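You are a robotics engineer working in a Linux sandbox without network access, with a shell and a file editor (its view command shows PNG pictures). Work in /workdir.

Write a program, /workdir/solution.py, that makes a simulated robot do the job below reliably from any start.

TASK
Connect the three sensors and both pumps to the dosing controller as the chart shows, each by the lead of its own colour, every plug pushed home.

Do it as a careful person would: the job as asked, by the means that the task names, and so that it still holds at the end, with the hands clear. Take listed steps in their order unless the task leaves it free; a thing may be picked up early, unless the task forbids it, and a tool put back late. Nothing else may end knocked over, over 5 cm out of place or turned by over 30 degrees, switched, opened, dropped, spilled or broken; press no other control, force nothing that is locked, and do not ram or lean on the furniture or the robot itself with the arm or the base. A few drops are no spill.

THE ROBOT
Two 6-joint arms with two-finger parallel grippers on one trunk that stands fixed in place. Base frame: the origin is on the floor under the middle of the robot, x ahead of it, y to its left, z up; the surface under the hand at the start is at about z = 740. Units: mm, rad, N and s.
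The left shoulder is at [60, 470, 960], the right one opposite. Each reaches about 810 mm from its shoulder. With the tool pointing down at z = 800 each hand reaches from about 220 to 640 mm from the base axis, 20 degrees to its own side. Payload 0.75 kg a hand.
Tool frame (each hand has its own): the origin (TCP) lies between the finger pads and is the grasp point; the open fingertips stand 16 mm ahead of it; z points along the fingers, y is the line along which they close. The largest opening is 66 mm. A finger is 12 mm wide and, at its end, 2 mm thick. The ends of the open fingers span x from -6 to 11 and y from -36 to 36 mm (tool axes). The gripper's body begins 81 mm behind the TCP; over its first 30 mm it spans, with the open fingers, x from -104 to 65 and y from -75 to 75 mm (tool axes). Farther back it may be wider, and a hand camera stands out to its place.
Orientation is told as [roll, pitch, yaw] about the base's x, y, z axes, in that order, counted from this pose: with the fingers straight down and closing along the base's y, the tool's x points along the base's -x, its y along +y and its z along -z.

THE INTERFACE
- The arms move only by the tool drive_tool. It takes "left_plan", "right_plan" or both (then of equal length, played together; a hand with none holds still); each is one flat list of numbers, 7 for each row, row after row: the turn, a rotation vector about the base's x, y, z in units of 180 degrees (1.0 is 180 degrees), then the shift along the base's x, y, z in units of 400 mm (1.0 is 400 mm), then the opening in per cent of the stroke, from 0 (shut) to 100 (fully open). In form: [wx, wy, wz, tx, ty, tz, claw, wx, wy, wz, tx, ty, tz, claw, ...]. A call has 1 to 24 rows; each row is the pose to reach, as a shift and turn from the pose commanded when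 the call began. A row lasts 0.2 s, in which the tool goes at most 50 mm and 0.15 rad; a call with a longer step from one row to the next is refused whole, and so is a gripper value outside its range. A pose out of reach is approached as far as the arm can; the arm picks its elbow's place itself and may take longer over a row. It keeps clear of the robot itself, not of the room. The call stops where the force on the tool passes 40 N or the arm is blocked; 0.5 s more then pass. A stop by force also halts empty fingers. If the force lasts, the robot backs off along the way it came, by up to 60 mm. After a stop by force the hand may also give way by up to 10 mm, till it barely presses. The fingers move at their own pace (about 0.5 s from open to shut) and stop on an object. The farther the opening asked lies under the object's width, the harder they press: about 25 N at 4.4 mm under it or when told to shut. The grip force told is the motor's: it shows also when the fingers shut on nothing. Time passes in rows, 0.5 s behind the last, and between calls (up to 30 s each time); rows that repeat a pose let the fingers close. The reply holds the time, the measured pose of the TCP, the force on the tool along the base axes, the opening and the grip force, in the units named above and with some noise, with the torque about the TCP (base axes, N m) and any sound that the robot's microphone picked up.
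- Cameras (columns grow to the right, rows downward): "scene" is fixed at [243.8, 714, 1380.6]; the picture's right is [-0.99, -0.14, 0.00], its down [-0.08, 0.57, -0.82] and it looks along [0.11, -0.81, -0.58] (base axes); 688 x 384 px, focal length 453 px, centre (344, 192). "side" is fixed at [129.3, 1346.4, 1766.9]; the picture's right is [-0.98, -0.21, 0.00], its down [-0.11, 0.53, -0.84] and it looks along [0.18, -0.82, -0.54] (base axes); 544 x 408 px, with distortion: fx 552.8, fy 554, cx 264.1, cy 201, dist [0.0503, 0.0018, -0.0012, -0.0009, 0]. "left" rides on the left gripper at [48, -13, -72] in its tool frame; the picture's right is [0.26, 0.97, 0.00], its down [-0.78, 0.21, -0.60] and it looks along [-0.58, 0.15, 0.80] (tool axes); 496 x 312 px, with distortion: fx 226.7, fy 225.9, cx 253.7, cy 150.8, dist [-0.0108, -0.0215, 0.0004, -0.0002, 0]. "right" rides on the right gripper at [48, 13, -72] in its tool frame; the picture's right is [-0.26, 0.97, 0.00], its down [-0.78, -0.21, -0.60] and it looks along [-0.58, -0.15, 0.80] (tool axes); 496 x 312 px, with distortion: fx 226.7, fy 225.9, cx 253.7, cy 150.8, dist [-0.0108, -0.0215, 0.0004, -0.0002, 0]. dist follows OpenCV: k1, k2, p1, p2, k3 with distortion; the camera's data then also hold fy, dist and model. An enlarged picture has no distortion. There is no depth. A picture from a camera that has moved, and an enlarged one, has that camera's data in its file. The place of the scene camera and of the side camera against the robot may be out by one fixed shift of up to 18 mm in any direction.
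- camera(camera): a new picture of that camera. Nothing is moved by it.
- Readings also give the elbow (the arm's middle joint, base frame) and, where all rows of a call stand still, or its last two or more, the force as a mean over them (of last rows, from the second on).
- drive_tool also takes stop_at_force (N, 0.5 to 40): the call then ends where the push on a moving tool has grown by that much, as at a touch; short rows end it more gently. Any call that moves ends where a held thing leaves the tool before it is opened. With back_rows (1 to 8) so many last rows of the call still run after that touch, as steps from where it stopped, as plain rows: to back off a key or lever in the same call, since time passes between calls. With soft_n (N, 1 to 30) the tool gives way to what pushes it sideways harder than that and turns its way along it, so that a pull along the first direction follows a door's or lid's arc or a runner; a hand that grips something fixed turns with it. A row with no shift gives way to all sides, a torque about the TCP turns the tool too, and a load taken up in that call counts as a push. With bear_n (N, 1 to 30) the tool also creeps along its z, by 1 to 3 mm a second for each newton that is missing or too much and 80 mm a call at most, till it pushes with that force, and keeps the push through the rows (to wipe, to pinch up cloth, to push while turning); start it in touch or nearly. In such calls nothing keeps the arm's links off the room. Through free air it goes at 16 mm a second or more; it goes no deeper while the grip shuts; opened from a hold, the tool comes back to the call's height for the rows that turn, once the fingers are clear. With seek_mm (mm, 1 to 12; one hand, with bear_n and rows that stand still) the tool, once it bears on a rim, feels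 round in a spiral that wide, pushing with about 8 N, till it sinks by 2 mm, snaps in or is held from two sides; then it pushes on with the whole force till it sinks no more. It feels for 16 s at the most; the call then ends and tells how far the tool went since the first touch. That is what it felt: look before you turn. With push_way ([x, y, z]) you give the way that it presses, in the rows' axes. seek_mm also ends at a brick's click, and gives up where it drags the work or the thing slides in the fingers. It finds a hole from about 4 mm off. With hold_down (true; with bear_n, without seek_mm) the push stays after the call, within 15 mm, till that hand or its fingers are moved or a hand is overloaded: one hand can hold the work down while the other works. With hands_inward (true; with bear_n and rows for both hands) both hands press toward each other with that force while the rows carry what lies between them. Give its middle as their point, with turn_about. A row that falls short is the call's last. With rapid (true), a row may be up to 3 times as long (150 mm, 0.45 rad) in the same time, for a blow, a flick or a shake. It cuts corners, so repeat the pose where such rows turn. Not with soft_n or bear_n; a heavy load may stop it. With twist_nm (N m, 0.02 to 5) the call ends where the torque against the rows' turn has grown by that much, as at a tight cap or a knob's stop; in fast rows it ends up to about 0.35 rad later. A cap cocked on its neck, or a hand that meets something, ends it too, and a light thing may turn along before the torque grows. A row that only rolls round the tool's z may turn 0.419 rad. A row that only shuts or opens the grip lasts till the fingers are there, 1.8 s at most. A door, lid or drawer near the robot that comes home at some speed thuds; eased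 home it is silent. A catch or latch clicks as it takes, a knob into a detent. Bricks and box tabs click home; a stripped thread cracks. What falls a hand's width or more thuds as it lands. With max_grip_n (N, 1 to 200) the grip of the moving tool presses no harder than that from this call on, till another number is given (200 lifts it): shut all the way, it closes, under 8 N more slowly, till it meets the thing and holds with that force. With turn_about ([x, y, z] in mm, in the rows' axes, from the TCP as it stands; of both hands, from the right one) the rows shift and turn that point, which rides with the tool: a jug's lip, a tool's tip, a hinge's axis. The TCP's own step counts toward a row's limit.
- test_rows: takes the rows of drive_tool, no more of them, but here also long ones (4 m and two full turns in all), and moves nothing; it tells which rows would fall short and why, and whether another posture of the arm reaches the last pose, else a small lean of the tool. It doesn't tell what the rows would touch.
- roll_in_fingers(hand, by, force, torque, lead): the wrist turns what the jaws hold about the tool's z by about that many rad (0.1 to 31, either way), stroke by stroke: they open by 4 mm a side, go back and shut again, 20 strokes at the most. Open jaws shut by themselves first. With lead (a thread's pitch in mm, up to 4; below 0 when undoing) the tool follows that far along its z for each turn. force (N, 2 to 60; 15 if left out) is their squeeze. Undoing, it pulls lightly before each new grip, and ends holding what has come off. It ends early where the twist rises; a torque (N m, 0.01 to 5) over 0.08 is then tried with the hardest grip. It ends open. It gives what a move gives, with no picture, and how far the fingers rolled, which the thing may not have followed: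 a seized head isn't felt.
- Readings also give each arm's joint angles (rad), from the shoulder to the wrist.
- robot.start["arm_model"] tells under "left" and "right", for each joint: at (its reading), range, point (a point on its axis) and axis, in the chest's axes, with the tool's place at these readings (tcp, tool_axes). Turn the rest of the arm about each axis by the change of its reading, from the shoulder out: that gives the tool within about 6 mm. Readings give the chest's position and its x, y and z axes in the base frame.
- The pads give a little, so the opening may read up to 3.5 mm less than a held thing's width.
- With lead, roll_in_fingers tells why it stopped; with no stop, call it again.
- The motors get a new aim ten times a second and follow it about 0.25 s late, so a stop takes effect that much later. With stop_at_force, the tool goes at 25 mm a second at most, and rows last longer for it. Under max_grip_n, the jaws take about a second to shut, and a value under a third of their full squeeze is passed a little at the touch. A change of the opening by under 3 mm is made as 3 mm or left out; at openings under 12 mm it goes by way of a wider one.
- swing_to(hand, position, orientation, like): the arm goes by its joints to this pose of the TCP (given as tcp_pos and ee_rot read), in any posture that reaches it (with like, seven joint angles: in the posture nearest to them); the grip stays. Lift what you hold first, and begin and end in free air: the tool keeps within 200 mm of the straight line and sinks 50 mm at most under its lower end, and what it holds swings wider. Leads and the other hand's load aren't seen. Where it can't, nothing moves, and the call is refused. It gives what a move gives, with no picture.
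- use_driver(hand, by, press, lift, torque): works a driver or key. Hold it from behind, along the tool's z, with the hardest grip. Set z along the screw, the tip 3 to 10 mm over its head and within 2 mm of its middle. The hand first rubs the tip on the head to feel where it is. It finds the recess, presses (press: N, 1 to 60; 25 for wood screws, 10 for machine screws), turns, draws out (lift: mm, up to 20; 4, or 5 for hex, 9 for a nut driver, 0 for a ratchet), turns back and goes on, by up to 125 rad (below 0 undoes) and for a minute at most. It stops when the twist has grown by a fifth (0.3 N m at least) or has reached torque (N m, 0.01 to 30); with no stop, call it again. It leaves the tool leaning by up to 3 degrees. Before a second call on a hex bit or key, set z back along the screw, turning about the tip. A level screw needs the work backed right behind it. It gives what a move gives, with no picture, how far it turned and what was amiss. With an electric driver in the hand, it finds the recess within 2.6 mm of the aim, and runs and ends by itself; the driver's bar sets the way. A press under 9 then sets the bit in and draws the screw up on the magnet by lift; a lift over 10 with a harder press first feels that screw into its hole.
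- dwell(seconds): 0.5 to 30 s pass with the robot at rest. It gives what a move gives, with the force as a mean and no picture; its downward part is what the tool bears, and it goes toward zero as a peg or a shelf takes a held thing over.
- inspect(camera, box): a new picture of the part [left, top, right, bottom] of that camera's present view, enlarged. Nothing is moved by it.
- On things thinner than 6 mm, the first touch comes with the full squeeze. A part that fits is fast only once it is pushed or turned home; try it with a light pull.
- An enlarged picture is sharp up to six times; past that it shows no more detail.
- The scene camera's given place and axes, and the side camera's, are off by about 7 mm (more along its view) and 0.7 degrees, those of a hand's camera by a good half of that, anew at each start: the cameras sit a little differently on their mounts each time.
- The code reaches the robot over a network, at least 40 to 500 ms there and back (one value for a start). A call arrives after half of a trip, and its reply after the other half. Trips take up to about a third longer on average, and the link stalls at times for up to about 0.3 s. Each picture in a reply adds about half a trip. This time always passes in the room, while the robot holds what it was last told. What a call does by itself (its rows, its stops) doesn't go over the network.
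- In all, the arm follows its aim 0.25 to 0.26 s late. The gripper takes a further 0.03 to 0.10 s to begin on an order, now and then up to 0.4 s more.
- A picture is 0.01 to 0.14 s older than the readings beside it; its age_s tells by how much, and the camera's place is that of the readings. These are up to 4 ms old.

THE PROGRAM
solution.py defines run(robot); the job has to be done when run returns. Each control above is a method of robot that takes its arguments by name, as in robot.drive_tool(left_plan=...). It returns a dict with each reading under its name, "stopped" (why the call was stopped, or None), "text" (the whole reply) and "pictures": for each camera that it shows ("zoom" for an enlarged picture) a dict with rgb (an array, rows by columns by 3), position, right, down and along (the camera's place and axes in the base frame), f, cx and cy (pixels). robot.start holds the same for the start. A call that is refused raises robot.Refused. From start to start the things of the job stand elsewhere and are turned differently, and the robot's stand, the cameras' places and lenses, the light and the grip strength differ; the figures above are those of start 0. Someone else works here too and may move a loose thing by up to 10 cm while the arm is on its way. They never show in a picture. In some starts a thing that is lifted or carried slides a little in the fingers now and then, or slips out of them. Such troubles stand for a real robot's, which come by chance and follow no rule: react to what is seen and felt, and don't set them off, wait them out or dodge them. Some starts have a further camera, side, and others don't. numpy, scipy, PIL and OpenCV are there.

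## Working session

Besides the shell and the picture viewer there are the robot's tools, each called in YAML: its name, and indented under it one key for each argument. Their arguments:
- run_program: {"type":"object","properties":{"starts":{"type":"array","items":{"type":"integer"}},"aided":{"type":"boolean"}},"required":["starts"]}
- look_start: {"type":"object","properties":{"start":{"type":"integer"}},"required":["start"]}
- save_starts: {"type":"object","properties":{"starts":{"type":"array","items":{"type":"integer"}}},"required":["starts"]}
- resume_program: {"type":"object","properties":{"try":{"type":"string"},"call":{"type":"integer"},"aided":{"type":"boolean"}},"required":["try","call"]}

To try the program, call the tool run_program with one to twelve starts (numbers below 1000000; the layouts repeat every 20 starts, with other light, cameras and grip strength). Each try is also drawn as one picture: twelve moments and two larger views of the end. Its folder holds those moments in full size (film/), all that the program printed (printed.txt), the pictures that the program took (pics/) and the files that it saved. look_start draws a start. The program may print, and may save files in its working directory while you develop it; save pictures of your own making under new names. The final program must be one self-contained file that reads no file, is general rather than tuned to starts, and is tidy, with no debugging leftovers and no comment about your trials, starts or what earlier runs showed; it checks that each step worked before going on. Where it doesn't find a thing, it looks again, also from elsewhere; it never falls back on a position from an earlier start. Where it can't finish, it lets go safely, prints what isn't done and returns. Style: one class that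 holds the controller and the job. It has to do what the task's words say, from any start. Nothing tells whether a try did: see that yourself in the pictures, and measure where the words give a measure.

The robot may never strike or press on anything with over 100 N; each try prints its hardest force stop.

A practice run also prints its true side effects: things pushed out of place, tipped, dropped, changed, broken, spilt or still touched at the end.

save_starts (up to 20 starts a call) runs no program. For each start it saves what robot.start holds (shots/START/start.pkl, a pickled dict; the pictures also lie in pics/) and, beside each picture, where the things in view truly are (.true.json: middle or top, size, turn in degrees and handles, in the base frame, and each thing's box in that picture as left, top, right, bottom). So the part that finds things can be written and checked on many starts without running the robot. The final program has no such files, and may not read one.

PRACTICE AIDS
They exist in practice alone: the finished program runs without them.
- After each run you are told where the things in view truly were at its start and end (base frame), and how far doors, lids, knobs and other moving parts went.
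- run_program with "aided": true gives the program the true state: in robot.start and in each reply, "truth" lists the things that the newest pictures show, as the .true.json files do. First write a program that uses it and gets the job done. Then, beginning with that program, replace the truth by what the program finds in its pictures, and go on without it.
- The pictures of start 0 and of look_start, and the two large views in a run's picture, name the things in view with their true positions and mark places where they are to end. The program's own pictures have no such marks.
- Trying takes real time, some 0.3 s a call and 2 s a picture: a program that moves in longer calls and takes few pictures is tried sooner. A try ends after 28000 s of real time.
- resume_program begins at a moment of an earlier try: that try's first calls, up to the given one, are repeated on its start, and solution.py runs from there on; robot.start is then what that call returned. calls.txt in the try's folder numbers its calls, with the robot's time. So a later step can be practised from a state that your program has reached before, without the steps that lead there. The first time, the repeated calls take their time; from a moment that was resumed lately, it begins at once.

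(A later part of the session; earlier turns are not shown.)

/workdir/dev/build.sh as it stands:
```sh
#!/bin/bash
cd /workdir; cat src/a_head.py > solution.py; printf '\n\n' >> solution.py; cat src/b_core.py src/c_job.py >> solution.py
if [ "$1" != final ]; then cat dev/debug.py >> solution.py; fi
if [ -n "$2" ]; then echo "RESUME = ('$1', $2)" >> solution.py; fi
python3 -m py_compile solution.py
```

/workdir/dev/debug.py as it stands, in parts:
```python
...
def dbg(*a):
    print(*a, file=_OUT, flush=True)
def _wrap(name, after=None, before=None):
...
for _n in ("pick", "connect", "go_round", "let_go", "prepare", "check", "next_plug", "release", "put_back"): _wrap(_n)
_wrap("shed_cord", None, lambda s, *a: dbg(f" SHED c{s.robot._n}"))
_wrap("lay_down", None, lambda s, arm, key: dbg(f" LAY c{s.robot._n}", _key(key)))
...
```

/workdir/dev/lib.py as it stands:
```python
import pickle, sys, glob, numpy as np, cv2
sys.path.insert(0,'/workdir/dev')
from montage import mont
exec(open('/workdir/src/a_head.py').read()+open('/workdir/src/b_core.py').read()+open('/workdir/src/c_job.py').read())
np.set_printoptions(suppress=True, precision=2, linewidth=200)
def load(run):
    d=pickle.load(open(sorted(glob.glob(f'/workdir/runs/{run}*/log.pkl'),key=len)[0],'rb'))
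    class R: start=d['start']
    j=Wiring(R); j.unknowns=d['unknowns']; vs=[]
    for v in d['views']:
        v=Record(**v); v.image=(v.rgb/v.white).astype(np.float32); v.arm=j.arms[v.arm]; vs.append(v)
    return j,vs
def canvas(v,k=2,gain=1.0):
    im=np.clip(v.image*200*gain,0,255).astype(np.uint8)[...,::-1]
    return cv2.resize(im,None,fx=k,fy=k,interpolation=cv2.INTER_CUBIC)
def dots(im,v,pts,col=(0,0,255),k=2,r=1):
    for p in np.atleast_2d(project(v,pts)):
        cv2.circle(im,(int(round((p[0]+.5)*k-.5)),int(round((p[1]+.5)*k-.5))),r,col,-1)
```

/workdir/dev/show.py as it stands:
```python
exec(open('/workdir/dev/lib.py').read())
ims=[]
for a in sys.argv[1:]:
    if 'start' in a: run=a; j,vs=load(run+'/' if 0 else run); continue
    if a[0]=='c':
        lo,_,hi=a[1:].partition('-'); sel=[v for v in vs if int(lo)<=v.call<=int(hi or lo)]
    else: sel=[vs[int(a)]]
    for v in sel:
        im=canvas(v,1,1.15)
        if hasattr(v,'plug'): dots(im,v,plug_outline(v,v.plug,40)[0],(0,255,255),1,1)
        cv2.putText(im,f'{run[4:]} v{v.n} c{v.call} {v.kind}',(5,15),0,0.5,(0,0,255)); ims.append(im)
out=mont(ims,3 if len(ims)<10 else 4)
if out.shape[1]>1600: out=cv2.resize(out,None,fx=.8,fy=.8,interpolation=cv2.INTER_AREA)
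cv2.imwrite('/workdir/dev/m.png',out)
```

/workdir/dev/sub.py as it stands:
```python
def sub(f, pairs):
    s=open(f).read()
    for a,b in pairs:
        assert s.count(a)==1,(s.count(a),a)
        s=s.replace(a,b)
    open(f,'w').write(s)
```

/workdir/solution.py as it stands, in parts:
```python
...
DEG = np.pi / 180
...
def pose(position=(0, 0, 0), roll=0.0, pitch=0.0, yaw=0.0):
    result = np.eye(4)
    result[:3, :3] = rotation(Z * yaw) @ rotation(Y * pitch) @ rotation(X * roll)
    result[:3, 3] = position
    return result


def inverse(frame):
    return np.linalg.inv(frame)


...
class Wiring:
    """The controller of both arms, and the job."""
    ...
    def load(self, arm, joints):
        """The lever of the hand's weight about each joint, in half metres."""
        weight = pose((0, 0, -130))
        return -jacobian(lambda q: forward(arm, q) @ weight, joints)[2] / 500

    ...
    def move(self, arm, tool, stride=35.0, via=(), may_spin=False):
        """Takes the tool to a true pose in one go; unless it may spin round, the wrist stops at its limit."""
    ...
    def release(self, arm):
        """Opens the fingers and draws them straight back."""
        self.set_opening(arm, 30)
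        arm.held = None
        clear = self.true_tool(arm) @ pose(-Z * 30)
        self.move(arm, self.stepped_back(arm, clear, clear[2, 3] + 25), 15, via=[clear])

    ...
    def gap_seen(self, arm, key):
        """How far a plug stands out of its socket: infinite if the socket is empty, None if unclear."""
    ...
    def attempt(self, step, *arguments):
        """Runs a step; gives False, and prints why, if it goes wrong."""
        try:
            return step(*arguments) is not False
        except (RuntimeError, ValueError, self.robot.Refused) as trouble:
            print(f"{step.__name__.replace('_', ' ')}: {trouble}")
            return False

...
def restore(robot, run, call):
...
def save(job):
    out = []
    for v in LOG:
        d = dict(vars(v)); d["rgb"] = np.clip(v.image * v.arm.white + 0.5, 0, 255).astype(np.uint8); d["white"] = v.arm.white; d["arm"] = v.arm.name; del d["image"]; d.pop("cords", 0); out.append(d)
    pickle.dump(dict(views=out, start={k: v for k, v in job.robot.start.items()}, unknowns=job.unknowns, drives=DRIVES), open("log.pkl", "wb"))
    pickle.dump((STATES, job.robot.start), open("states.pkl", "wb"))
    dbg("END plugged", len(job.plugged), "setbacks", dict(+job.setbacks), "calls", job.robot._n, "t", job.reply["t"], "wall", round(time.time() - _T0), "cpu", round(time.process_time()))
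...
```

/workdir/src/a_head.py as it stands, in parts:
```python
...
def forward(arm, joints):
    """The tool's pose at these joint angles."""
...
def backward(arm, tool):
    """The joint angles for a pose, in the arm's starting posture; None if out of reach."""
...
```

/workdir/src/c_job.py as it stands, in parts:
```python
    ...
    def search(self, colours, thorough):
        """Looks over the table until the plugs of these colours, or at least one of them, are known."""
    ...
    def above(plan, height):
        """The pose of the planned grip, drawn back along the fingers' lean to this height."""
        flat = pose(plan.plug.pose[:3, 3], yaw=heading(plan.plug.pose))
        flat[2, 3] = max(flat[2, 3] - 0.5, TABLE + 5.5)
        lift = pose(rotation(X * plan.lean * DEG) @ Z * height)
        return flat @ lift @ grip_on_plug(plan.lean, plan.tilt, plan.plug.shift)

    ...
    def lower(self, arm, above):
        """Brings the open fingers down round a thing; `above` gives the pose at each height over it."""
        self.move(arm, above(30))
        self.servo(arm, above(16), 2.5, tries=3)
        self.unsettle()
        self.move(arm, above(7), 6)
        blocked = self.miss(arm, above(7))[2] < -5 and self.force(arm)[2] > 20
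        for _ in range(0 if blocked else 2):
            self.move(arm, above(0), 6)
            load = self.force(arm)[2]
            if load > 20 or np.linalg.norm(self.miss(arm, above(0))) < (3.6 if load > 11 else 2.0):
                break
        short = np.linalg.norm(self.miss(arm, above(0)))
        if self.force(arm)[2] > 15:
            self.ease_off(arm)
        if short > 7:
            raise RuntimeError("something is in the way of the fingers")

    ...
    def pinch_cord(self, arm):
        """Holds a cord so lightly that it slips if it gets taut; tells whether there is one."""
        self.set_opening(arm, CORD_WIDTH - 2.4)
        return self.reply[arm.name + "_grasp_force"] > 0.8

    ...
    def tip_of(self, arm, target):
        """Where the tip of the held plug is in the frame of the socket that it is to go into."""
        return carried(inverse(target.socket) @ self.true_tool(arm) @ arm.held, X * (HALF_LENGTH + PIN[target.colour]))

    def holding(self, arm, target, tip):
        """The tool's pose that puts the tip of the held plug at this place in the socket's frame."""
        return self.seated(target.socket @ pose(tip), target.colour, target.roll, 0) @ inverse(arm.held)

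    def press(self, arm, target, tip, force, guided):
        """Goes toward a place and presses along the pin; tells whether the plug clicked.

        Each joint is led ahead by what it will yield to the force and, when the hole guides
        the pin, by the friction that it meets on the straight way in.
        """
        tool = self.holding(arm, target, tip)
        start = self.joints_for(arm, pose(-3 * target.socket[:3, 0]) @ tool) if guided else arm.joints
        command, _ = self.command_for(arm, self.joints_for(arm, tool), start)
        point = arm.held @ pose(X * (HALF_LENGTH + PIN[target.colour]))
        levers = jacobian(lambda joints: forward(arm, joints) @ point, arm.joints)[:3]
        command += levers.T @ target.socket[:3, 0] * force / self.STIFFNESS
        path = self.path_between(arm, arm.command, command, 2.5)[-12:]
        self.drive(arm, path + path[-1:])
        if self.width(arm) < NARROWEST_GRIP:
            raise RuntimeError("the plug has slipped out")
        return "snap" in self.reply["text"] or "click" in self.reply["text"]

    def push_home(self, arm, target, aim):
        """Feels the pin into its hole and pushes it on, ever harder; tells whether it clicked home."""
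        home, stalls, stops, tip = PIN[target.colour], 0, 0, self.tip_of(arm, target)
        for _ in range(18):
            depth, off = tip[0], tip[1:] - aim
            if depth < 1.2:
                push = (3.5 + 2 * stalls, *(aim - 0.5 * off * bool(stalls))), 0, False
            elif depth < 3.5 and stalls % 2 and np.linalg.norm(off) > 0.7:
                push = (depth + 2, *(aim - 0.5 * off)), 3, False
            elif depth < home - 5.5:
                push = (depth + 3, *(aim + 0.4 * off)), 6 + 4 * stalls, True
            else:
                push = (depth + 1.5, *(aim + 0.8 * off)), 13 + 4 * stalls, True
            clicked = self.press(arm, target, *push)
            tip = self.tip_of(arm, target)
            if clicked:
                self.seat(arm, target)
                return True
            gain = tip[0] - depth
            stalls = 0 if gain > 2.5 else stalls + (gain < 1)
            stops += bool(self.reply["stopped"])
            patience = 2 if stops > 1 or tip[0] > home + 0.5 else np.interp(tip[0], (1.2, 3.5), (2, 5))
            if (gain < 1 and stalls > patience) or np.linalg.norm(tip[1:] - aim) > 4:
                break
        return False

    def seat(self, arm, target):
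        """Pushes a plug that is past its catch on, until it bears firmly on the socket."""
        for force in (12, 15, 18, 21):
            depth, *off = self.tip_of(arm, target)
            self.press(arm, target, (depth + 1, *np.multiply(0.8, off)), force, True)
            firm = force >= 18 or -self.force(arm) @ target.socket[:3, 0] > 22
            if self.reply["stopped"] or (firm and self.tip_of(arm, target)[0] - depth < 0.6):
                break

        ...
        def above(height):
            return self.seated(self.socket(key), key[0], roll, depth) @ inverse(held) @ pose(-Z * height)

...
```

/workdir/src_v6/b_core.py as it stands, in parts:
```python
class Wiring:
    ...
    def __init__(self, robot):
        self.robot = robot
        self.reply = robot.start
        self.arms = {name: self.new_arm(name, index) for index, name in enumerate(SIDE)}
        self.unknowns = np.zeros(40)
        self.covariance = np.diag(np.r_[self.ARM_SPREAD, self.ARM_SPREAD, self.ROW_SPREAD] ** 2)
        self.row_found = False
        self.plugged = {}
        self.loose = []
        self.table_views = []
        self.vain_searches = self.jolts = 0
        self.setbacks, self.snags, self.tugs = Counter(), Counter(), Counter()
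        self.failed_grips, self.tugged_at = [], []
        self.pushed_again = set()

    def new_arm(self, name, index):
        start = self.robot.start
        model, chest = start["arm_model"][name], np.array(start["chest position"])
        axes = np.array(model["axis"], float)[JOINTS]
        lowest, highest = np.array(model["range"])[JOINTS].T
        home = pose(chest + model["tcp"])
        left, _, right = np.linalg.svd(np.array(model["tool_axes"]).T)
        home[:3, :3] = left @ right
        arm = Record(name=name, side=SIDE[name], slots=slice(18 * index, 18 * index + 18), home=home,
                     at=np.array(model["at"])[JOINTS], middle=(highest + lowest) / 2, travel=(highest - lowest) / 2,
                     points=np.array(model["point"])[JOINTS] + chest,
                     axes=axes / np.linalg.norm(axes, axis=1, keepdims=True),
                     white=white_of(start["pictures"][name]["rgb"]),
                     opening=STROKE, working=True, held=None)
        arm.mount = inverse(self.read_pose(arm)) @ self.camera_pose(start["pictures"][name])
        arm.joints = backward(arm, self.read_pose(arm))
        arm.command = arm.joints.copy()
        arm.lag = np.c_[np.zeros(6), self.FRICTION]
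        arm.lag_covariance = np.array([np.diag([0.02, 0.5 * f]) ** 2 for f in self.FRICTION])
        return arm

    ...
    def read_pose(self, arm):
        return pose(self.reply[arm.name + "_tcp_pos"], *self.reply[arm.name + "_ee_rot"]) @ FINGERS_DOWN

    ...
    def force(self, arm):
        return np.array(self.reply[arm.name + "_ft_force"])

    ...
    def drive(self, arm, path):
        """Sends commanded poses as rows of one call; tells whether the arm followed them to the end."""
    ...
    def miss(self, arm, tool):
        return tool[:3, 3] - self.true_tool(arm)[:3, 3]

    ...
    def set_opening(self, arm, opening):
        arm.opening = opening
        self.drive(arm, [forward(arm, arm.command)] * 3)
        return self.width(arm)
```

View /workdir/dev/m.png

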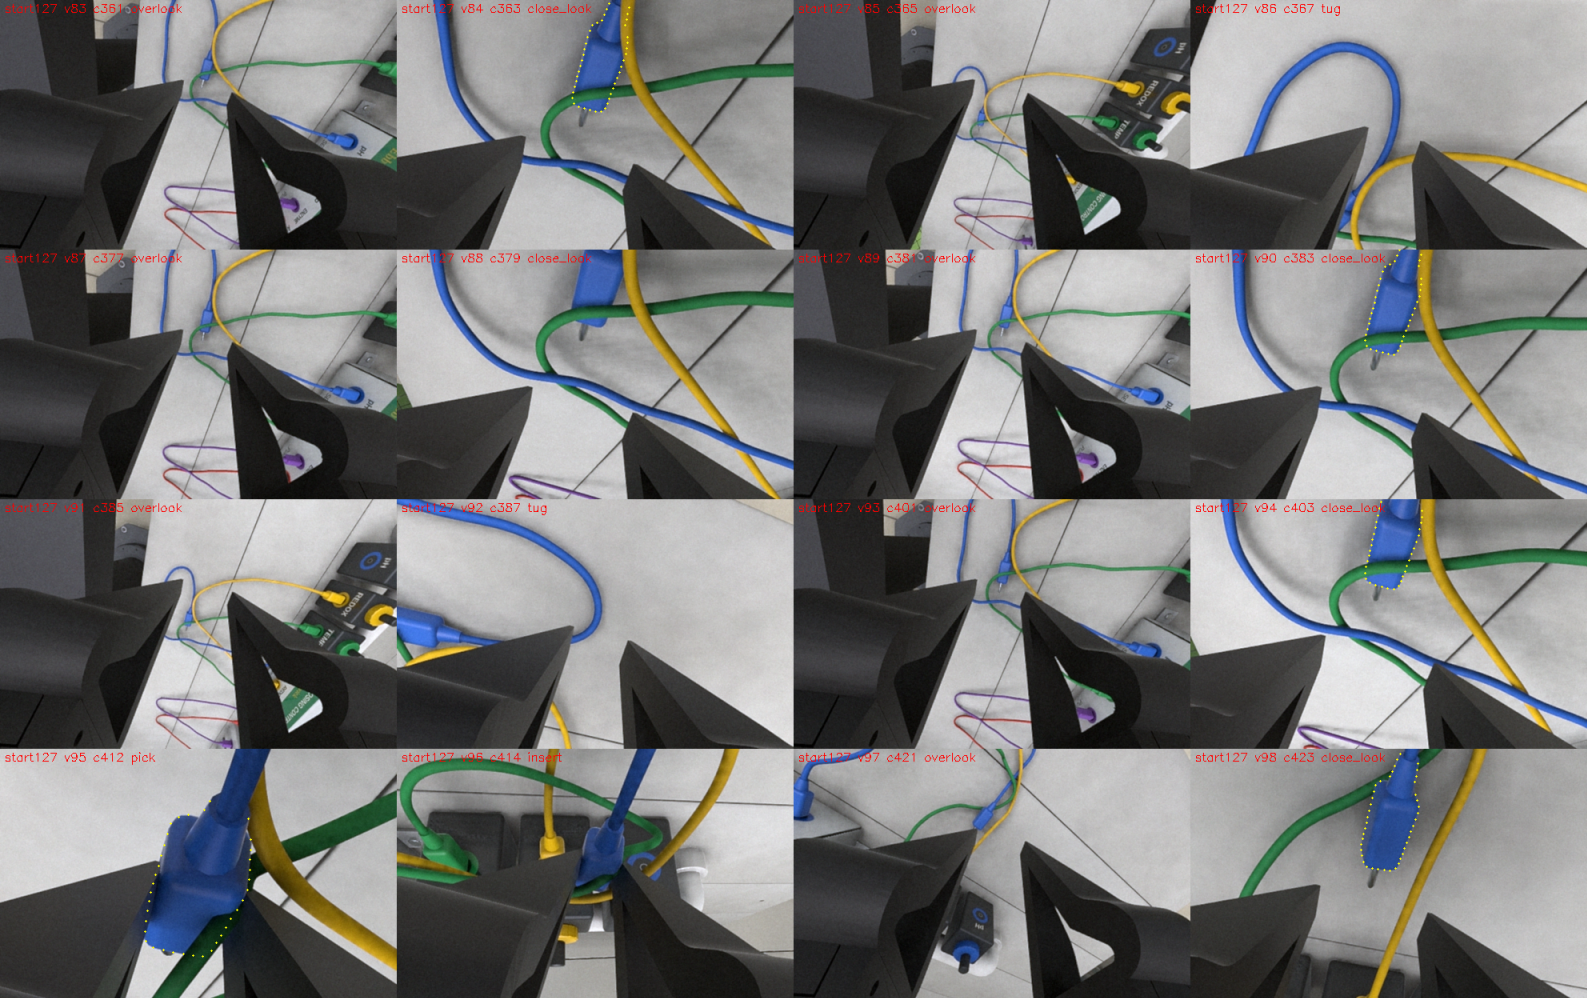

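```bash
cd /workdir; for f in runs/0[234]*/dbg.txt; do awk -v f=$(dirname $f | cut -c6-) '/^  tug /{on=1; s=f" "$0} on&&/jaws/{s=s" |"$0} on&&/!!/{s=s" |"substr($0,18,60)} on&&/via$/&&s~/jaws/&&s!~/jaws 30/{match($0,/err.*/); s=s" |"substr($0,RSTART,60)} on&&/jaws 30/{print s; on=0}' $f; done | sed -E 's/ +/ /g; s/tug (left|right) \[[^]]*\] to \[[^]]*\]//; s/\| jaws 30.*//; s/\] \[[^]]*\] F/] F/' | cut -c1-190
```

```text
027_start207  length 72 | jaws 0 -> 2.4 33.1 |err [ 3.8 -1.9 -1.7] F [2.4, -2.5, 5.2] via 
027_start216  length 40 | jaws 0 -> 2.2 28.1 |err [ 2. -1.2 -5.6] F [2.4, -2.6, 10.2] vi 
027_start218  length 88 |['stopped in row 2 (left hand): the force on the tool passed | jaws 0 -> 2.2 33.2 |err [ 2.7 -0.9 2.3] F [-0.5, 1.0, 4.2] via 
027_start267  length 72 | jaws 0 -> 2.2 32.8 |err [ 0.4 -1.6 1. ] F [-2.9, 1.1, 3.5] via 
027_start276  length 40 | jaws 0 -> 2.0 25.1 |err [ 1.1 -0.8 -2.2] F [0.6, -0.9, 2.3] via 
027_start276  length 88 | jaws 0 -> 2.0 24.4 |err [-3.2 1.5 -5.6] F [-6.7, 5.3, 4.2] via 
027_start46  length 56 | jaws 0 -> 2.5 21.6 |err [ 5. 5.8 -0.3] F [6.4, 5.6, 1.6] via 
028_start41  length 232 | jaws 0 -> 2.2 32.9 |err [ 0.4 -9.3 -2.6] F [-9.9, -5.7, 3.9] vi 
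028_start41  length 200 | jaws 0 -> 2.0 33.2 |err [ 2.5 -0.4 2.8] F [7.3, -1.3, 2.8] via 
028_start44  length 152 | jaws 0 -> 3.0 33.0 |['stopped in row 13 (left hand): the held thing left the too 
028_start44  length 88 | jaws 0 -> 2.2 33.1 |err [ 0.5 4.4 -5.8] F [-11.0, 20.3, 4.3] via 
028_start45  length 136 | jaws 0 -> 1.4 30.4 |err [10.9 -5.6 2. ] F [6.7, -0.1, 4.0] via |['heard: pop'] 
028_start49  length 120 | jaws 0 -> 1.8 32.8 |err [ 4. -3.6 -0.8] F [0.2, -0.5, 2.1] via 
032_start41  length 40 | jaws 0 -> 2.0 33.4 |err [ 0.4 -2. -1.2] F [1.0, 0.3, 3.0] via 
032_start41  length 136 | jaws 0 -> 0.0 26.0 
032_start41  length 248 | jaws 0 -> 2.2 33.4 |['heard: pop'] |err [11.5 -0.3 6.4] F [6.1, 2.7, 5.0] via 
032_start41  length 136 | jaws 0 -> 1.4 33.1 |err [13.6 -1.5 2.4] F [7.3, -1.0, 3.2] via 
032_start53  length 152 | jaws 0 -> 1.8 33.3 |err [-3.1 1.4 -7.5] F [-5.1, 6.4, 3.9] via 
032_start54  length 56 | jaws 0 -> 2.7 32.0 |['stopped in row 9 (left hand): the force on the tool passed 
032_start57  length 56 | jaws 0 -> 2.7 33.4 |['stopped in row 8 (left hand): the force on the tool passed 
032_start57  length 136 | jaws 0 -> 0.0 29.0 
032_start57  length 136 | jaws 0 -> 0.0 29.1 
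032_start57  length 136 | jaws 0 -> 0.0 28.6 
032_start57  length 136 | jaws 0 -> 0.0 28.3 
032_start57  length 136 | jaws 0 -> 0.0 29.4 
032_start57  length 152 | jaws 0 -> 0.0 28.3 
032_start57  length 152 | jaws 0 -> 0.0 26.7 
032_start57  length 152 | jaws 0 -> 0.0 27.4 
032_start57  length 152 | jaws 0 -> 0.0 26.8 
032_start57  length 136 | jaws 0 -> 0.0 28.7 
032_start57  length 152 | jaws 0 -> 0.0 26.4 
032_start57  length 136 | jaws 0 -> 0.0 28.8 
032_start57  length 136 | jaws 0 -> 0.0 28.2 
032_start57  length 136 | jaws 0 -> 0.0 27.9 
032_start57  length 136 | jaws 0 -> 0.0 28.2 
032_start57  length 136 | jaws 0 -> 0.0 29.1 
032_start57  length 152 | jaws 0 -> 0.0 26.9 
032_start57  length 136 | jaws 0 -> 0.0 28.3 
032_start57  length 136 | jaws 0 -> 0.0 28.8 
032_start57  length 136 | jaws 0 -> 0.0 28.2 
032_start57  length 152 | jaws 0 -> 0.0 26.6 
032_start57  length 120 | jaws 0 -> 0.0 31.7 
032_start57  length 152 | jaws 0 -> 0.0 24.3 
032_start57  length 136 | jaws 0 -> 0.0 26.0 
032_start57  length 136 | jaws 0 -> 0.0 26.0 
032_start57  length 136 | jaws 0 -> 0.0 26.1 
032_start58  length 104 | jaws 0 -> 2.4 25.0 |err [ 3.6 -3.4 3.2] F [1.4, -1.6, 4.8] via 
032_start59  length 200 | jaws 0 -> 2.0 29.0 |err [ 0.2 1.1 -5. ] F [2.5, 6.0, 1.9] via 
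033_start57  length 136 | jaws 0 -> 0.0 29.6 
033_start57  length 104 | jaws 0 -> 1.0 32.8 |err [ 0.9 -1.5 -0.7] F [-0.1, -0.5, 2.3] vi 
034_start57  length 136 | jaws 0 -> 0.0 29.9 | jaws 18 -> 17.9 0.2 | jaws 0 -> 2.1 33.2 |err [6.1 2.3 3.3] F [2.5, 2.2, 3.9] via 
035_start57  length 104 | jaws 0 -> 1.6 21.2 |err [4.1 4. 3.3] F [2.7, 3.7, 4.9] via 
036_start54  length 56 | jaws 3.6 -> 4.3 2.7 |err [ 5.1 -7. 1.9] F [5.8, -7.6, 2.8] via 
037_start104  length 120 | jaws 3.2 -> 4.9 3.1 |err [-2.4 1.1 -5.5] F [-4.9, 4.8, 5.2] via 
037_start107  length 72 | jaws 3.2 -> 3.9 1.6 | jaws 18 -> 17.6 0.0 | jaws 3.2 -> 3.4 0.1 
037_start107  length 104 | jaws 3.2 -> 3.6 4.0 |err [ 4.5 -2.9 2. ] F [1.6, -2.0, 5.5] via 
038_start113  length 120 | jaws 3.2 -> 2.4 32.5 |err [-1.4 -3. -0.6] F [0.1, -1.1, 2.8] via 
038_start118  length 72 | jaws 3.2 -> 4.2 2.9 |['stopped in row 4 (right hand): the held thing left the too 
038_start118  length 88 | jaws 3.2 -> 3.6 0.1 | jaws 18 -> 18.6 0.2 | jaws 3.2 -> 3.0 0.0 
038_start118  length 120 | jaws 3.2 -> 3.9 2.8 |err [1.9 5.2 1.9] F [2.8, 2.3, 5.8] via 
039_start118  length 88 | jaws 2.6 -> 3.6 1.4 |err [0.6 3.7 2.1] F [-1.1, 0.2, 6.1] via 
040_start126  length 56 | jaws 2.6 -> 3.4 6.3 |err [0.6 2.5 0.9] F [-1.3, 0.0, 3.3] via 
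040_start127  length 72 |['stopped in row 3 (left hand): the held thing left the tool | jaws 2.6 -> 3.6 4.0 |['stopped in row 1 (left hand): the held thing left the tool 
040_start127  length 104 |['stopped in row 2 (left hand): the held thing left the tool | jaws 2.6 -> 3.6 4.5 |['stopped in row 1 (left hand): the held thing left the tool 
040_start133  length 104 | jaws 2.6 -> 3.7 7.2 |err [-2.6 0.1 -1.8] F [-0.4, 0.4, 4.2] via 
```

```bash
cd /workdir; awk '/PLAN c129 /,/gap=inf|HOME/' runs/040_start134/dbg.txt | cut -c1-150 | sed 's/passed its.*//' | sed -n '7,48p'; awk '/PLAN c334 /,/XX c341/' runs/040_start128/dbg.txt | cut -c1-150;  python3 dev/show.py 040_start134 c138-172
```

```text
    move left c135 t181.7 to [388.5 -28.5 757.7] err [-0.7  0.9  1. ] [-0.3 -0.1  0.2] F [7.0, -8.1, 11.4] 
  jaws 0 -> 13.2 26.9
    move left c138 t186.1 to [379.5 -28.5 827.7] err [ 0.6  2.6 -7.2] [ 1.   0.5 -0. ] F [13.4, -15.6, -5.9] via
  held v38 q0.80 n1 change [-4.  0.  3.] [-1.6 -0.5 -1. ]
 INSERT c139 grc roll -20
    move left c140 t190.1 to [414.2 -33.7 826.7] err [ 0.7 -5.1  1.2] [-1.  -1.8 -0.2] F [1.6, -3.0, 3.6] 
  rings v39 {'grc': 9, 'puc': 48, 'rec': 18} local [ 0.2 -0.3  0. ] [ 0.  -0.  -0.1] row [486.6 -36.2   2.2] 0.33
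    move left c142 t191.9 to [430.3 -33.4 799.7] err [-3.7  4.3 -5.7] [ 0.5  0.5 -0.2] F [-9.2, 13.6, 4.9] 
    move left c143 t193.0 to [439.3 -33.4 797. ] err [-0.9  0.  -2.1] [-0.1 -0.1  0. ] F [-10.5, 15.8, 2.9] 
    move left c144 t194.1 to [448.3 -33.3 797. ] err [ 0.6 -0.4 -0.2] [ 0.4 -0.1  0.1] F [-11.8, 16.3, 2.3] 
  rings v40 {'grc': 24, 'puc': 11} local [ 0.3 -0.6  0.3] [-0.1 -0.  -0. ] row [486.6 -36.2   2.2] 0.33
  held v40 q0.74 n1 change [-0.1 -0.1 -0.1] [ 0.4 -0.2 -0.3]
    move left c146 t195.4 to [453.5 -32.4 796.7] err [-0.1 -2.  -0.2] [-0.   0.1 -0.3] F [-11.5, 15.5, 2.6] 
  push from [-2.6 -2.2  0.1] aim [0.  0.3]
   press c147 f0 want [3.5 0.  0.3] tip [ 1.6  0.6 -0. ] F [-12.0, 15.3, 1.9]
   press c148 f6g want [4.6 0.2 0.2] tip [ 1.9  0.6 -0.2] F [-12.9, 11.9, 1.3]
   press c149 f3 want [ 3.9 -0.3  0.6] tip [ 1.9  0.6 -0.1] F [-4.1, 1.4, 0.3]
   press c150 f14g want [4.9 0.2 0.1] tip [ 3.1  0.2 -0.1] F [-14.0, 4.8, 0.2]
   press c151 f14g want [6.1 0.1 0.1] tip [ 3.3  0.3 -0.1] F [-17.9, 10.1, 0.0]
   press c152 f18g want [6.3 0.1 0.1] tip [6.1 0.6 0.3] F [-19.4, 11.3, -2.4]
   press c153 f6g want [9.1 0.2 0.3] tip [6.5 0.6 0.4] F [-11.9, 11.0, -1.4]
   press c154 f10g want [9.5 0.2 0.3] tip [6.7 0.5 0.2] F [-13.7, 8.2, 0.4]
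   press c155 f14g want [9.7 0.2 0.3] tip [7.5 0.4 0.4] F [-18.4, 12.6, 0.1]
   press c156 f18g want [10.5  0.2  0.3] tip [8.8 0.2 0.1] F [-24.4, 16.3, 1.3]
   press c157 f25g want [10.3  0.2  0.2] tip [9.3 0.3 0.3] F [-15.8, -0.8, -0.6]
   press c158 f29g want [10.8  0.2  0.3] tip [9.7 0.2 0.2] F [-21.8, 3.3, 0.7]
   press c159 f33g want [11.2  0.2  0.2] tip [10.2  0.3  0.2] F [-25.8, 6.4, 0.5]
  PUSH False
  !! c161 t219.5 ['stopped in row 4 (left hand): the force on the tool 
XX c161 t219.5 move: stopped in row 4 (left hand): the force on the tool 
  !! c162 t220.8 ['stopped in row 3 (left hand): the force on the tool 
XX c162 t220.8 move: stopped in row 3 (left hand): the force on the tool 
  jaws 30 -> 29.9 0.1
    move left c164 t224.3 to [442.7 -21.1 849.9] err [ 8.7  2.4 -5.1] [0.3 0.2 0.3] F [10.2, -15.0, -6.1] via
    move left c165 t228.1 to [ 250.  380. 1000.] err [ 4.1 -1.  13. ] [-2.2 -0.7 -0.6] F [8.8, -5.0, 1.9] 
    move right c166 t231.6 to [450.2 -36.1 861.3] err [ -7.4   1.  -16.9] [-0.8  0.3  1. ] F [-9.6, -16.8, 0.3] 
  rings v41 {'yec': 38, 'grc': 48, 'puc': 33} local [-0.3 -0.   0.2] [-0.1 -0.  -0. ] row [486.6 -36.    2.3] 0.32
 HOME v41 grc inf q0.15 ring 48 [ 7.6 -0.1  0.3] [-2.3 -0.2 -0.1]
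PLAN c334 t436.0 puc right pu(325,-82,745 h65 q0.99 c0.0*) lean 8 tilt 22 cost 2.5
    move right c335 t438.4 to [330.8 -89.  806.4] err [-2.9 -4.4  4.5] [-0.   0.1 -0.4] F [7.9, 8.5, -5.9] 
  close v79 pu(325,-82,746 h65 q0.99 c0.0*) 0 28
    move right c337 t439.8 to [328.4 -87.8 788.7] err [-1.8 -2.  -2.9] [-0.3 -0.   0.1] F [-6.7, -8.8, 5.2] 
    move right c338 t440.8 to [326.7 -87.  774.8] err [-0.2  0.2  0.3] [-0.4 -0.   0.1] F [-6.3, -8.7, 5.5] 
    move right c339 t442.3 to [325.6 -86.5 765.9] err [-0.7 -2.   0.6] [ 0.  -0.3 -0.1] F [2.1, 0.1, 4.3] 
    move right c340 t443.5 to [324.7 -86.1 759. ] err [-0.6 -3.5  2.7] [-0.3  0.2 -0.3] F [-12.2, -20.5, 17.8] 
  !! c341 t444.6 ['stopped in row 2 (right hand): the force on the tool passed its limit at 40 N (the readings are from after the stop); the commanded
XX c341 t444.6 move: stopped in row 2 (right hand): the force on the tool passed its limit at 40 N (the readings are from after the stop); the command
```

View /workdir/dev/m.png

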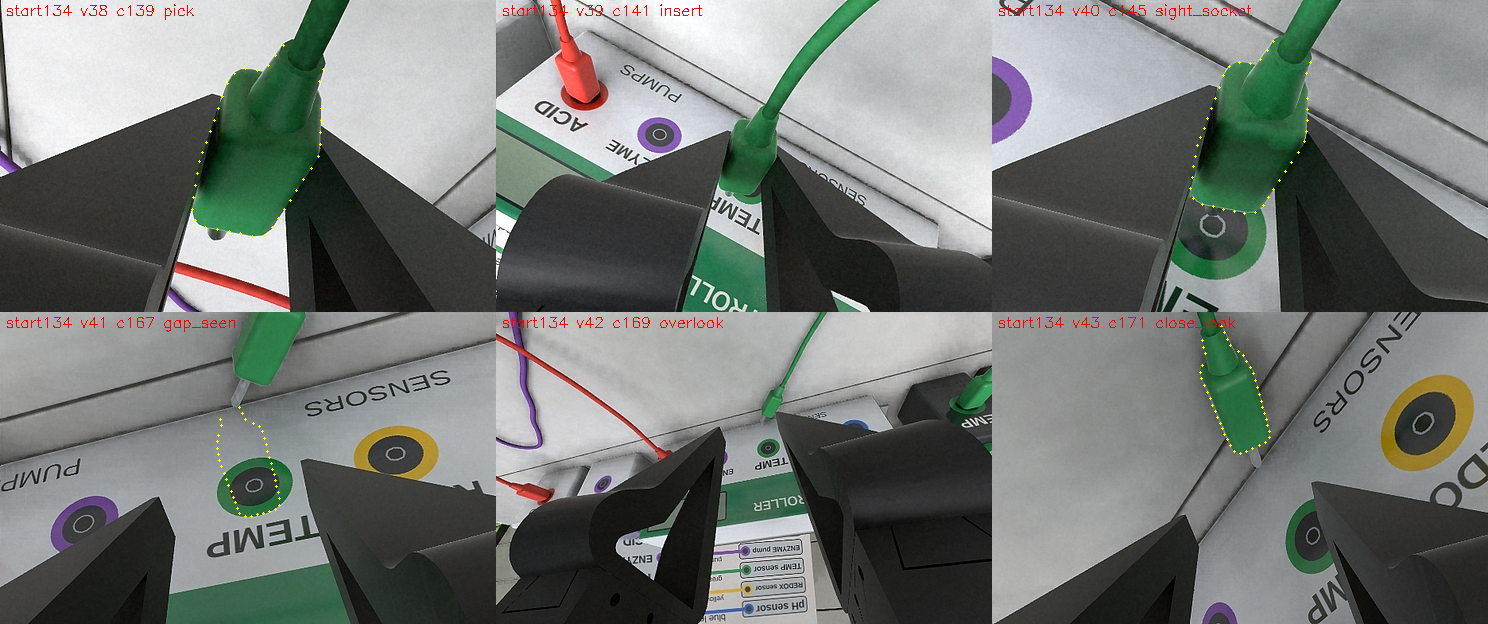

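```bash
cd /workdir; python3 - <<'E'
exec(open('dev/sub.py').read())
sub('src/c_job.py',[
('''        for _ in range(18):
            depth, off = tip[0], tip[1:] - aim
''','''        rocked = False
        for _ in range(18):
            depth, off = tip[0], tip[1:] - aim
            if depth > 4 and stalls >= 2 and not rocked:
                rocked = True
                self.rock(arm, target)
'''),
('''    def seat(self, arm, target):''','''    def rock(self, arm, target):
        """Rocks a plug that binds in its hole, so that it settles between the fingers."""
        pivot, tool = target.socket @ pose(X * 3), self.holding(arm, target, self.tip_of(arm, target))
        for pitch in (4, -4, 0):
            self.move(arm, pivot @ pose(pitch=pitch * DEG) @ inverse(pivot) @ tool)

    def seat(self, arm, target):'''),
('CORD_WIDTH - 2.4','CORD_WIDTH - 3.6'),
])
E
for r in 040_start134 037_start108 040_start127; do python3 -c "
import pickle; s,_=pickle.load(open('runs/$r/states.pkl','rb')); print('$r',[k for k in s if 90<k<380])"; done; sed -n 136,139p runs/040_start134/calls.txt; sed -n 104,107p runs/037_start108/calls.txt; grep -n 'INSERT' runs/040_start127/dbg.txt | sed -n 5,7p
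dev/build.sh 040_start134 139; cat >> solution.py <<'E'
_wrap("rock", None, lambda s, *a: dbg(" ROCK"))
_nx = Wiring.connect
def _stop(self, *a): raise KeyboardInterrupt
E
cat >> dev/debug.py <<'E'
E
python3 - <<'E'
s=open('/workdir/dev/debug.py').read()
s=s.replace('_wrap("shed_cord"','_wrap("rock", None, lambda s, *a: dbg(f" ROCK c{s.robot._n}"))\n_wrap("shed_cord"',1)
open('/workdir/dev/debug.py','w').write(s)
E
ls dev | tr '\n' ' '; grep -l "insert(" dev/*.py
```

```text
040_start134 [94, 108, 127, 139, 167, 180, 200, 212, 232, 244, 261, 274, 292, 304, 325, 337, 357, 369]
037_start108 [93, 107, 196, 209, 230, 242, 263, 276, 296, 309, 328, 342, 362, 374]
040_start127 [93, 109, 129, 142, 163, 176, 196, 210, 265, 278, 294, 307, 327, 341, 359, 375, 379]
136 183.3 s inspect
137 186.1 s drive_tool
138 186.2 s inspect
139 190.1 s drive_tool
104 164.3 s inspect
105 167.0 s drive_tool
106 167.4 s inspect
107 171.8 s drive_tool
196: INSERT c176 yed roll 0
235: INSERT c210 yec roll -10
315: INSERT c278 pud roll 0
ba.py ba0.pkl ba1.pkl ba11.pkl ba13.pkl ba2.py ba6.pkl base.py build.sh cam0.pkl cam1.pkl cam11.pkl cam13.pkl cam6.pkl debug.py e1.py e2.py e3.py e4.py e5.py e6.py e7.py ebase.py fake.py faults.py fitarm.py kin.py lib.py m.png m0.png m1.png m2.png montage.py o1 o2 obs0.pkl obs1.pkl obs11.pkl obs13.pkl obs6.pkl pstat.py s.sh show.py sub.py sum.py t1.py t2.py t20.py t21.py t22.py t23.py t24.py t25.py t26.py t27.py t28.py t3.py t30.py t31.py t32.py t33.py t34.py t4.py t40.py t41.py t42.py t43.py t44.py t45.py t46.py t47.py t48.py t49.py t5.py t9.py t_cov.py t_cov2.py tips.py vis0.py vis1.py dev/ba.py
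dev/ba2.py
dev/fitarm.py
dev/lib.py
dev/tips.py
```

```bash
cd /workdir; cat > dev/only_insert.py <<'E'
CASES = {186.1: ("040_start134", 139, ("green", "controller"), -20), 167.0: ("037_start108", 107, ("green", "device"), 0), T127: ("040_start127", 210, ("yellow", "controller"), -10), T111: ("037_start111", 174, ("yellow", "controller"), -20)}
def run(robot):
    name, snapshot, key, roll = CASES[min(CASES, key=lambda t: abs(t - robot.start["t"]))]
    job = restore(robot, name, snapshot); arm = next(a for a in job.arms.values() if a.held is not None)
    try:
        if job.attempt(job.insert, arm, key, roll):
            job.release(arm); job.gap_seen(arm, key)
    finally: save(job)
E
sed -n 207,209p runs/040_start127/calls.txt; sed -n 171,173p runs/037_start111/calls.txt
T127=$(sed -n 208p runs/040_start127/calls.txt | cut -d' ' -f2); T111=$(sed -n 172p runs/037_start111/calls.txt | cut -d' ' -f2); sed -i "s/T127/$T127/; s/T111/$T111/" dev/only_insert.py; dev/build.sh dev; cat dev/only_insert.py >> solution.py
```

```text
207 275.7 s inspect
208 278.3 s drive_tool
209 278.5 s inspect
171 229.6 s inspect
172 231.9 s drive_tool
173 232.0 s inspect
```

resume_program:
  try: "040_start134"
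  call: 137

```text
start 134: the program ran to its end; ended at 218 s after 22 calls; force stops 0; side effects: none; picture: runs/041_start134/film.png
truly, at the start (base frame, mm): blue lead middle [287.0, 157.0, 744.0]; blue plug middle [206.0, 39.0, 747.0], turned -39.0 degrees; blue plug middle [243.0, 27.0, 747.0], turned -118.0 degrees; yellow lead middle [293.0, 141.0, 744.0]; yellow plug middle [290.0, 2.0, 747.0], turned 86.0 degrees; yellow plug middle [330.0, 7.0, 747.0], turned -63.0 degrees; green lead middle [389.0, 97.0, 743.0]; green plug middle [381.0, -42.0, 747.0], turned -97.0 degrees; green plug middle [421.0, -39.0, 747.0], turned -79.0 degrees; purple lead middle [359.0, -263.0, 743.0]; purple plug middle [265.0, -164.0, 747.0], turned 146.0 degrees; purple plug middle [297.0, -140.0, 747.0], turned 75.0 degrees; red lead middle [323.0, -308.0, 744.0]; red plug middle [349.0, -175.0, 747.0], turned -109.0 degrees; red plug middle [387.0, -185.0, 747.0], turned -113.0 degrees
truly, at the end (base frame, mm): blue lead middle [287.0, 157.0, 744.0]; blue plug middle [206.0, 39.0, 747.0], turned -40.0 degrees; blue plug middle [243.0, 27.0, 747.0], turned -118.0 degrees; yellow lead middle [293.0, 141.0, 744.0]; yellow plug middle [290.0, 2.0, 747.0], turned 76.0 degrees; yellow plug middle [330.0, 7.0, 747.0], turned -56.0 degrees; green lead middle [347.0, 80.0, 765.0]; green plug middle [468.0, -40.0, 785.0], turned 90.0 degrees; green plug middle [468.0, 149.0, 785.0], turned 28.0 degrees; purple lead middle [358.0, -264.0, 743.0]; purple plug middle [265.0, -164.0, 747.0], turned -51.0 degrees; purple plug middle [297.0, -141.0, 747.0], turned 99.0 degrees; red lead middle [341.0, -254.0, 762.0]; red plug middle [466.0, -150.0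, 785.0], turned -161.0 degrees; red plug middle [466.0, -355.0, 785.0], turned -90.0 degrees; lead chart middle [727.0, -227.0, 873.0], turned -104.0 degrees
```

resume_program:
  try: "037_start108"
  call: 105

```text
start 108: the program ran to its end; ended at 201 s after 22 calls; force stops 0; side effects: none; picture: runs/042_start108/film.png
truly, at the start (base frame, mm): blue lead middle [308.0, 136.0, 743.0]; blue plug middle [300.0, 0.0, 747.0], turned 151.0 degrees; blue plug middle [340.0, -2.0, 747.0], turned 141.0 degrees; yellow lead middle [452.0, 219.0, 745.0]; yellow plug middle [346.0, 131.0, 747.0], turned -108.0 degrees; yellow plug middle [377.0, 99.0, 747.0], turned -123.0 degrees; green lead middle [469.0, 186.0, 743.0]; green plug middle [435.0, 46.0, 747.0], turned 13.0 degrees; green plug middle [473.0, 51.0, 747.0], turned -18.0 degrees; purple lead middle [279.0, -216.0, 743.0]; purple plug middle [319.0, -85.0, 747.0], turned -58.0 degrees; purple plug middle [355.0, -102.0, 747.0], turned -49.0 degrees; red lead middle [484.0, -205.0, 743.0]; red plug middle [445.0, -79.0, 747.0], turned 119.0 degrees; red plug middle [483.0, -66.0, 747.0], turned 96.0 degrees
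truly, at the end (base frame, mm): blue lead middle [308.0, 136.0, 743.0]; blue plug middle [300.0, 0.0, 747.0], turned 151.0 degrees; blue plug middle [340.0, -2.0, 747.0], turned 141.0 degrees; yellow lead middle [448.0, 223.0, 745.0]; yellow plug middle [346.0, 131.0, 747.0], turned -82.0 degrees; yellow plug middle [376.0, 100.0, 747.0], turned -136.0 degrees; green lead middle [461.0, 210.0, 750.0]; green plug middle [435.0, 47.0, 747.0], turned 19.0 degrees; green plug middle [518.0, 199.0, 785.0], turned -18.0 degrees; purple lead middle [279.0, -216.0, 743.0]; purple plug middle [319.0, -85.0, 747.0], turned -58.0 degrees; purple plug middle [355.0, -102.0, 747.0], turned -49.0 degrees; red lead middle [460.0, -225.0, 766.0]; red plug middle [516.0, -100.0, 786.0], turned 101.0 degrees; red plug middle [515.0, -305.0, 786.0], turned -125.0 degrees; lead chart middle [815.0, 57.0, 873.0], turned -83.0 degrees
```

```bash
cd /workdir; for r in 041_start134 042_start108; do echo $r; grep -E 'press|ROCK|!!|HOME|held|PUSH|push from' runs/$r/dbg.txt | cut -c1-120; grep -A3 ROCK runs/$r/dbg.txt | grep move | cut -c1-140; done
```

```text
041_start134
  held v1 q0.74 n1 change [-0.1 -0.1  0. ] [ 0.4 -0.  -0.3]
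  push from [-2.7 -1.8 -0.4] aim [0.  0.3]
   press c9 f0 want [3.5 0.  0.3] tip [1.7 0.2 0.1] F [-12.1, 16.3, 1.5]
   press c10 f6g want [4.7 0.1 0.2] tip [3.1 0.1 0.1] F [-3.4, -1.8, 1.7]
   press c11 f6g want [6.1 0.1 0.2] tip [3.3 0.2 0.1] F [-11.8, 9.5, 2.3]
   press c12 f10g want [6.3 0.1 0.2] tip [4.2 0.2 0. ] F [-12.4, 6.9, 2.7]
 ROCK c12
   press c16 f14g want [7.2 0.1 0.2] tip [ 8.4 -0.3 -0.2] F [-20.9, 15.8, 0.9]
   press c17 f6g want [11.4 -0.1  0.1] tip [ 9.1 -0.3 -0.3] F [-20.5, 19.1, 3.8]
  !! c18 t211.3 ['heard: snap']
   press c18 f17g want [10.6 -0.3 -0.2] tip [13.6 -0.3 -0.1] F [-9.7, -1.8, 2.1]
   press c19 f12g want [14.6 -0.2 -0.1] tip [14.1 -0.4 -0.2] F [-24.3, 20.3, 3.1]
  PUSH True
 HOME v2 grc -0.2 q0.82 ring 23 [ 0.2  0.  -0.2] [1.4 0.3 0.1]
    move left c13 t201.9 to [460.9 -32.2 798.3] err [-2.4  0.7  0.5] [-0.1  0.4 -0.4] F [-13.4, 17.3, 1.4] 
    move left c14 t203.2 to [459.6 -32.2 794.2] err [-0.2 -1.2 -0.2] [0.1 0.1 0.7] F [6.3, -15.7, -3.0] 
    move left c15 t204.5 to [460.2 -32.2 796.3] err [ 0.1 -0.5 -0.4] [-0.2  0.2 -0.3] F [-16.3, 20.4, 3.5] 
042_start108
  held v1 q0.81 n1 change [ 1.2  0.3 -1.2] [ 1.4 -2.2 -0.4]
  push from [-2.8  0.1 -0.1] aim [0.  0.3]
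   press c9 f0 want [3.5 0.  0.3] tip [ 3.5  0.2 -0.2] F [-13.5, 8.9, 4.1]
   press c10 f6g want [6.5 0.1 0.1] tip [ 5.9  0.5 -0.1] F [-17.3, 8.7, 3.4]
   press c11 f6g want [8.9 0.2 0.2] tip [ 9.1  0.5 -0.4] F [-19.6, 10.6, 3.7]
   press c12 f13g want [10.6  0.4 -0.2] tip [10.3  0.2  0. ] F [-23.5, 9.5, 6.3]
   press c13 f13g want [11.8  0.2  0.1] tip [10.6  0.   0.1] F [-26.1, 11.7, 5.5]
   press c14 f17g want [12.1  0.   0.1] tip [11.3 -0.1 -0.4] F [-29.8, 11.7, 7.6]
 ROCK c14
  !! c18 t193.5 ['heard: snap']
   press c18 f21g want [12.8 -0.1 -0.3] tip [15.9 -0.1 -0.6] F [-29.0, 9.4, 3.8]
   press c19 f12g want [16.9 -0.1 -0.5] tip [16.  -0.2 -0.8] F [-32.2, 13.1, 6.0]
  PUSH True
 HOME v2 grd -0.3 q0.93 ring 21 [ 0.5 -0.1 -0.2] [-1.9  0.6  0.4]
    move left c15 t188.1 to [513.1 203.6 805.6] err [-0.3  0.  -1.2] [-0.   0.4  0.1] F [-16.6, 10.3, 2.8] 
    move left c16 t189.5 to [510.6 203.6 802.4] err [-0.6  0.1 -0.9] [-0.5 -0.1  0.4] F [16.3, -12.0, -8.1] 
    move left c17 t190.7 to [511.8 203.6 804.1] err [-1.8  0.5  0.1] [ 0.2  0.3 -0.6] F [-16.2, 9.5, 3.1] 
```

```bash
cd /workdir; cat > dev/t_low.py <<'E'
import glob,re,numpy as np
rows=[]
def nums(s): return np.array([float(x) for x in re.findall(r'-?\d+\.?\d*',s)])
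for f in glob.glob('runs/0[34][078]_*/dbg.txt'):
    L=open(f).read().split('\n')
    for i,l in enumerate(L):
        if l.startswith('  jaws 0 ->') or ('XX' in l and 'pick' in l):
            ms=[]
            k=i-1
            while 'move' in L[k] or '!!' in L[k]:
                m=re.search(r'to (\[.*?\]) err (\[.*?\]) \[.*?\] F (\[.*?\])',L[k])
                if m: ms.append([nums(g) for g in m.groups()])
                k-=1
            last=[m for m in ms if abs(m[0]-ms[0][0]).max()<0.1][::-1] if ms else []
            if last: rows.append((f[5:17],last,l.strip()[:30],any('!!' in x for x in L[k:i])))
print(len(rows), 'two moves:',sum(len(r[1])>1 for r in rows))
print('first load pct',np.percentile([r[1][0][2][2] for r in rows],[10,50,75,90,99]))
for r in rows:
    a=r[1][0]
    if (len(r[1])>1 and a[2][2]>11) or r[3]: print(r[0],*[f'{m[1]} Fz {m[2][2]} |F| {np.linalg.norm(m[2]):.0f} ;' for m in r[1]],r[2],'STOP'*r[3])
E
python3 dev/t_low.py
```

```text
380 two moves: 152
first load pct [ 4.7    7.2    9.425 11.71  15.405]
037_start108 [ 3.1 -0.1  4.6] Fz 11.2 |F| 14 ; [ 3.2 -0.   3.9] Fz 10.9 |F| 11 ; jaws 0 -> 16.4 26.9 
037_start104 [-0.9  1.   2.2] Fz 9.8 |F| 13 ; [-0.8  0.7  2.2] Fz 9.4 |F| 19 ; jaws 0 -> 18.3 0.1 STOP
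040_start135 [ 3.7 -1.4  7.1] Fz 11.9 |F| 14 ; [ 4.5 -2.1  5.8] Fz 11.8 |F| 14 ; XX c102 t136.1 pick: something 
038_start122 [ 0.6 -1.   4.4] Fz 11.1 |F| 20 ; [1.2 0.2 4. ] Fz 16.2 |F| 27 ; jaws 0 -> 13.7 32.5 
038_start114 [0.4 0.3 0.6] Fz 8.1 |F| 19 ; jaws 0 -> 20.1 0.0 STOP
040_start127 [ 0.6 -1.9  4.1] Fz 13.9 |F| 16 ; [ 1.  -2.2  3.2] Fz 16.0 |F| 18 ; jaws 0 -> 13.7 33.0 
040_start131 [3.  1.6 3.9] Fz 12.5 |F| 14 ; [3.  1.6 3.3] Fz 18.4 |F| 19 ; jaws 0 -> 15.7 33.2 
```

```bash
cd /workdir; python3 - <<'E'
exec(open('dev/sub.py').read())
sub('src/b_core.py',[
('''        arm.opening = opening
        self.drive(arm, [forward(arm, arm.command)] * 3)
''','''        arm.opening = opening
        for _ in range(2):
            if self.drive(arm, [forward(arm, arm.command)] * 3):
                break
'''),
('''        joints = backward(arm, self.read_pose(arm))
        arm.joints = np.array''','''        self.clicked |= "snap" in self.reply["text"] or "click" in self.reply["text"]
        joints = backward(arm, self.read_pose(arm))
        arm.joints = np.array'''),
('self.row_found = False','self.row_found = self.clicked = False'),
])
sub('src/c_job.py',[
('''            load = self.force(arm)[2]
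            if load > 20 or np.linalg.norm(self.miss(arm, above(0))) < (3.6 if load > 11 else 2.0):
''','''            if self.force(arm)[2] > 11 or np.linalg.norm(self.miss(arm, above(0))) < 2:
'''),
('''"""Goes toward a place and presses along the pin; tells whether the plug clicked.''','''"""Goes toward a place and presses along the pin.'''),
('''        return "snap" in self.reply["text"] or "click" in self.reply["text"]
''',''),
('''        rocked = False
        for _ in range(18):
            depth, off = tip[0], tip[1:] - aim
            if depth > 4 and stalls >= 2 and not rocked:
                rocked = True
                self.rock(arm, target)
''','''        self.clicked = False
        for _ in range(18):
            depth, off = tip[0], tip[1:] - aim
'''),
('''            clicked = self.press(arm, target, *push)
            tip = self.tip_of(arm, target)
            if clicked:
''','''            self.press(arm, target, *push)
            tip = self.tip_of(arm, target)
            if self.clicked:
'''),
('''- aim) > 4:
                break
''','''- aim) > 4:
                break
            if gain < 1 and stalls == 2 and tip[0] > 4:
                self.rock(arm, target)
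'''),
])
E
sed -n 356,360p runs/040_start127/calls.txt;  dev/build.sh 040_start127 359
```

```text
356 476.8 s drive_tool
357 478.9 s drive_tool
358 479.0 s inspect
359 483.1 s drive_tool
360 483.2 s inspect
```

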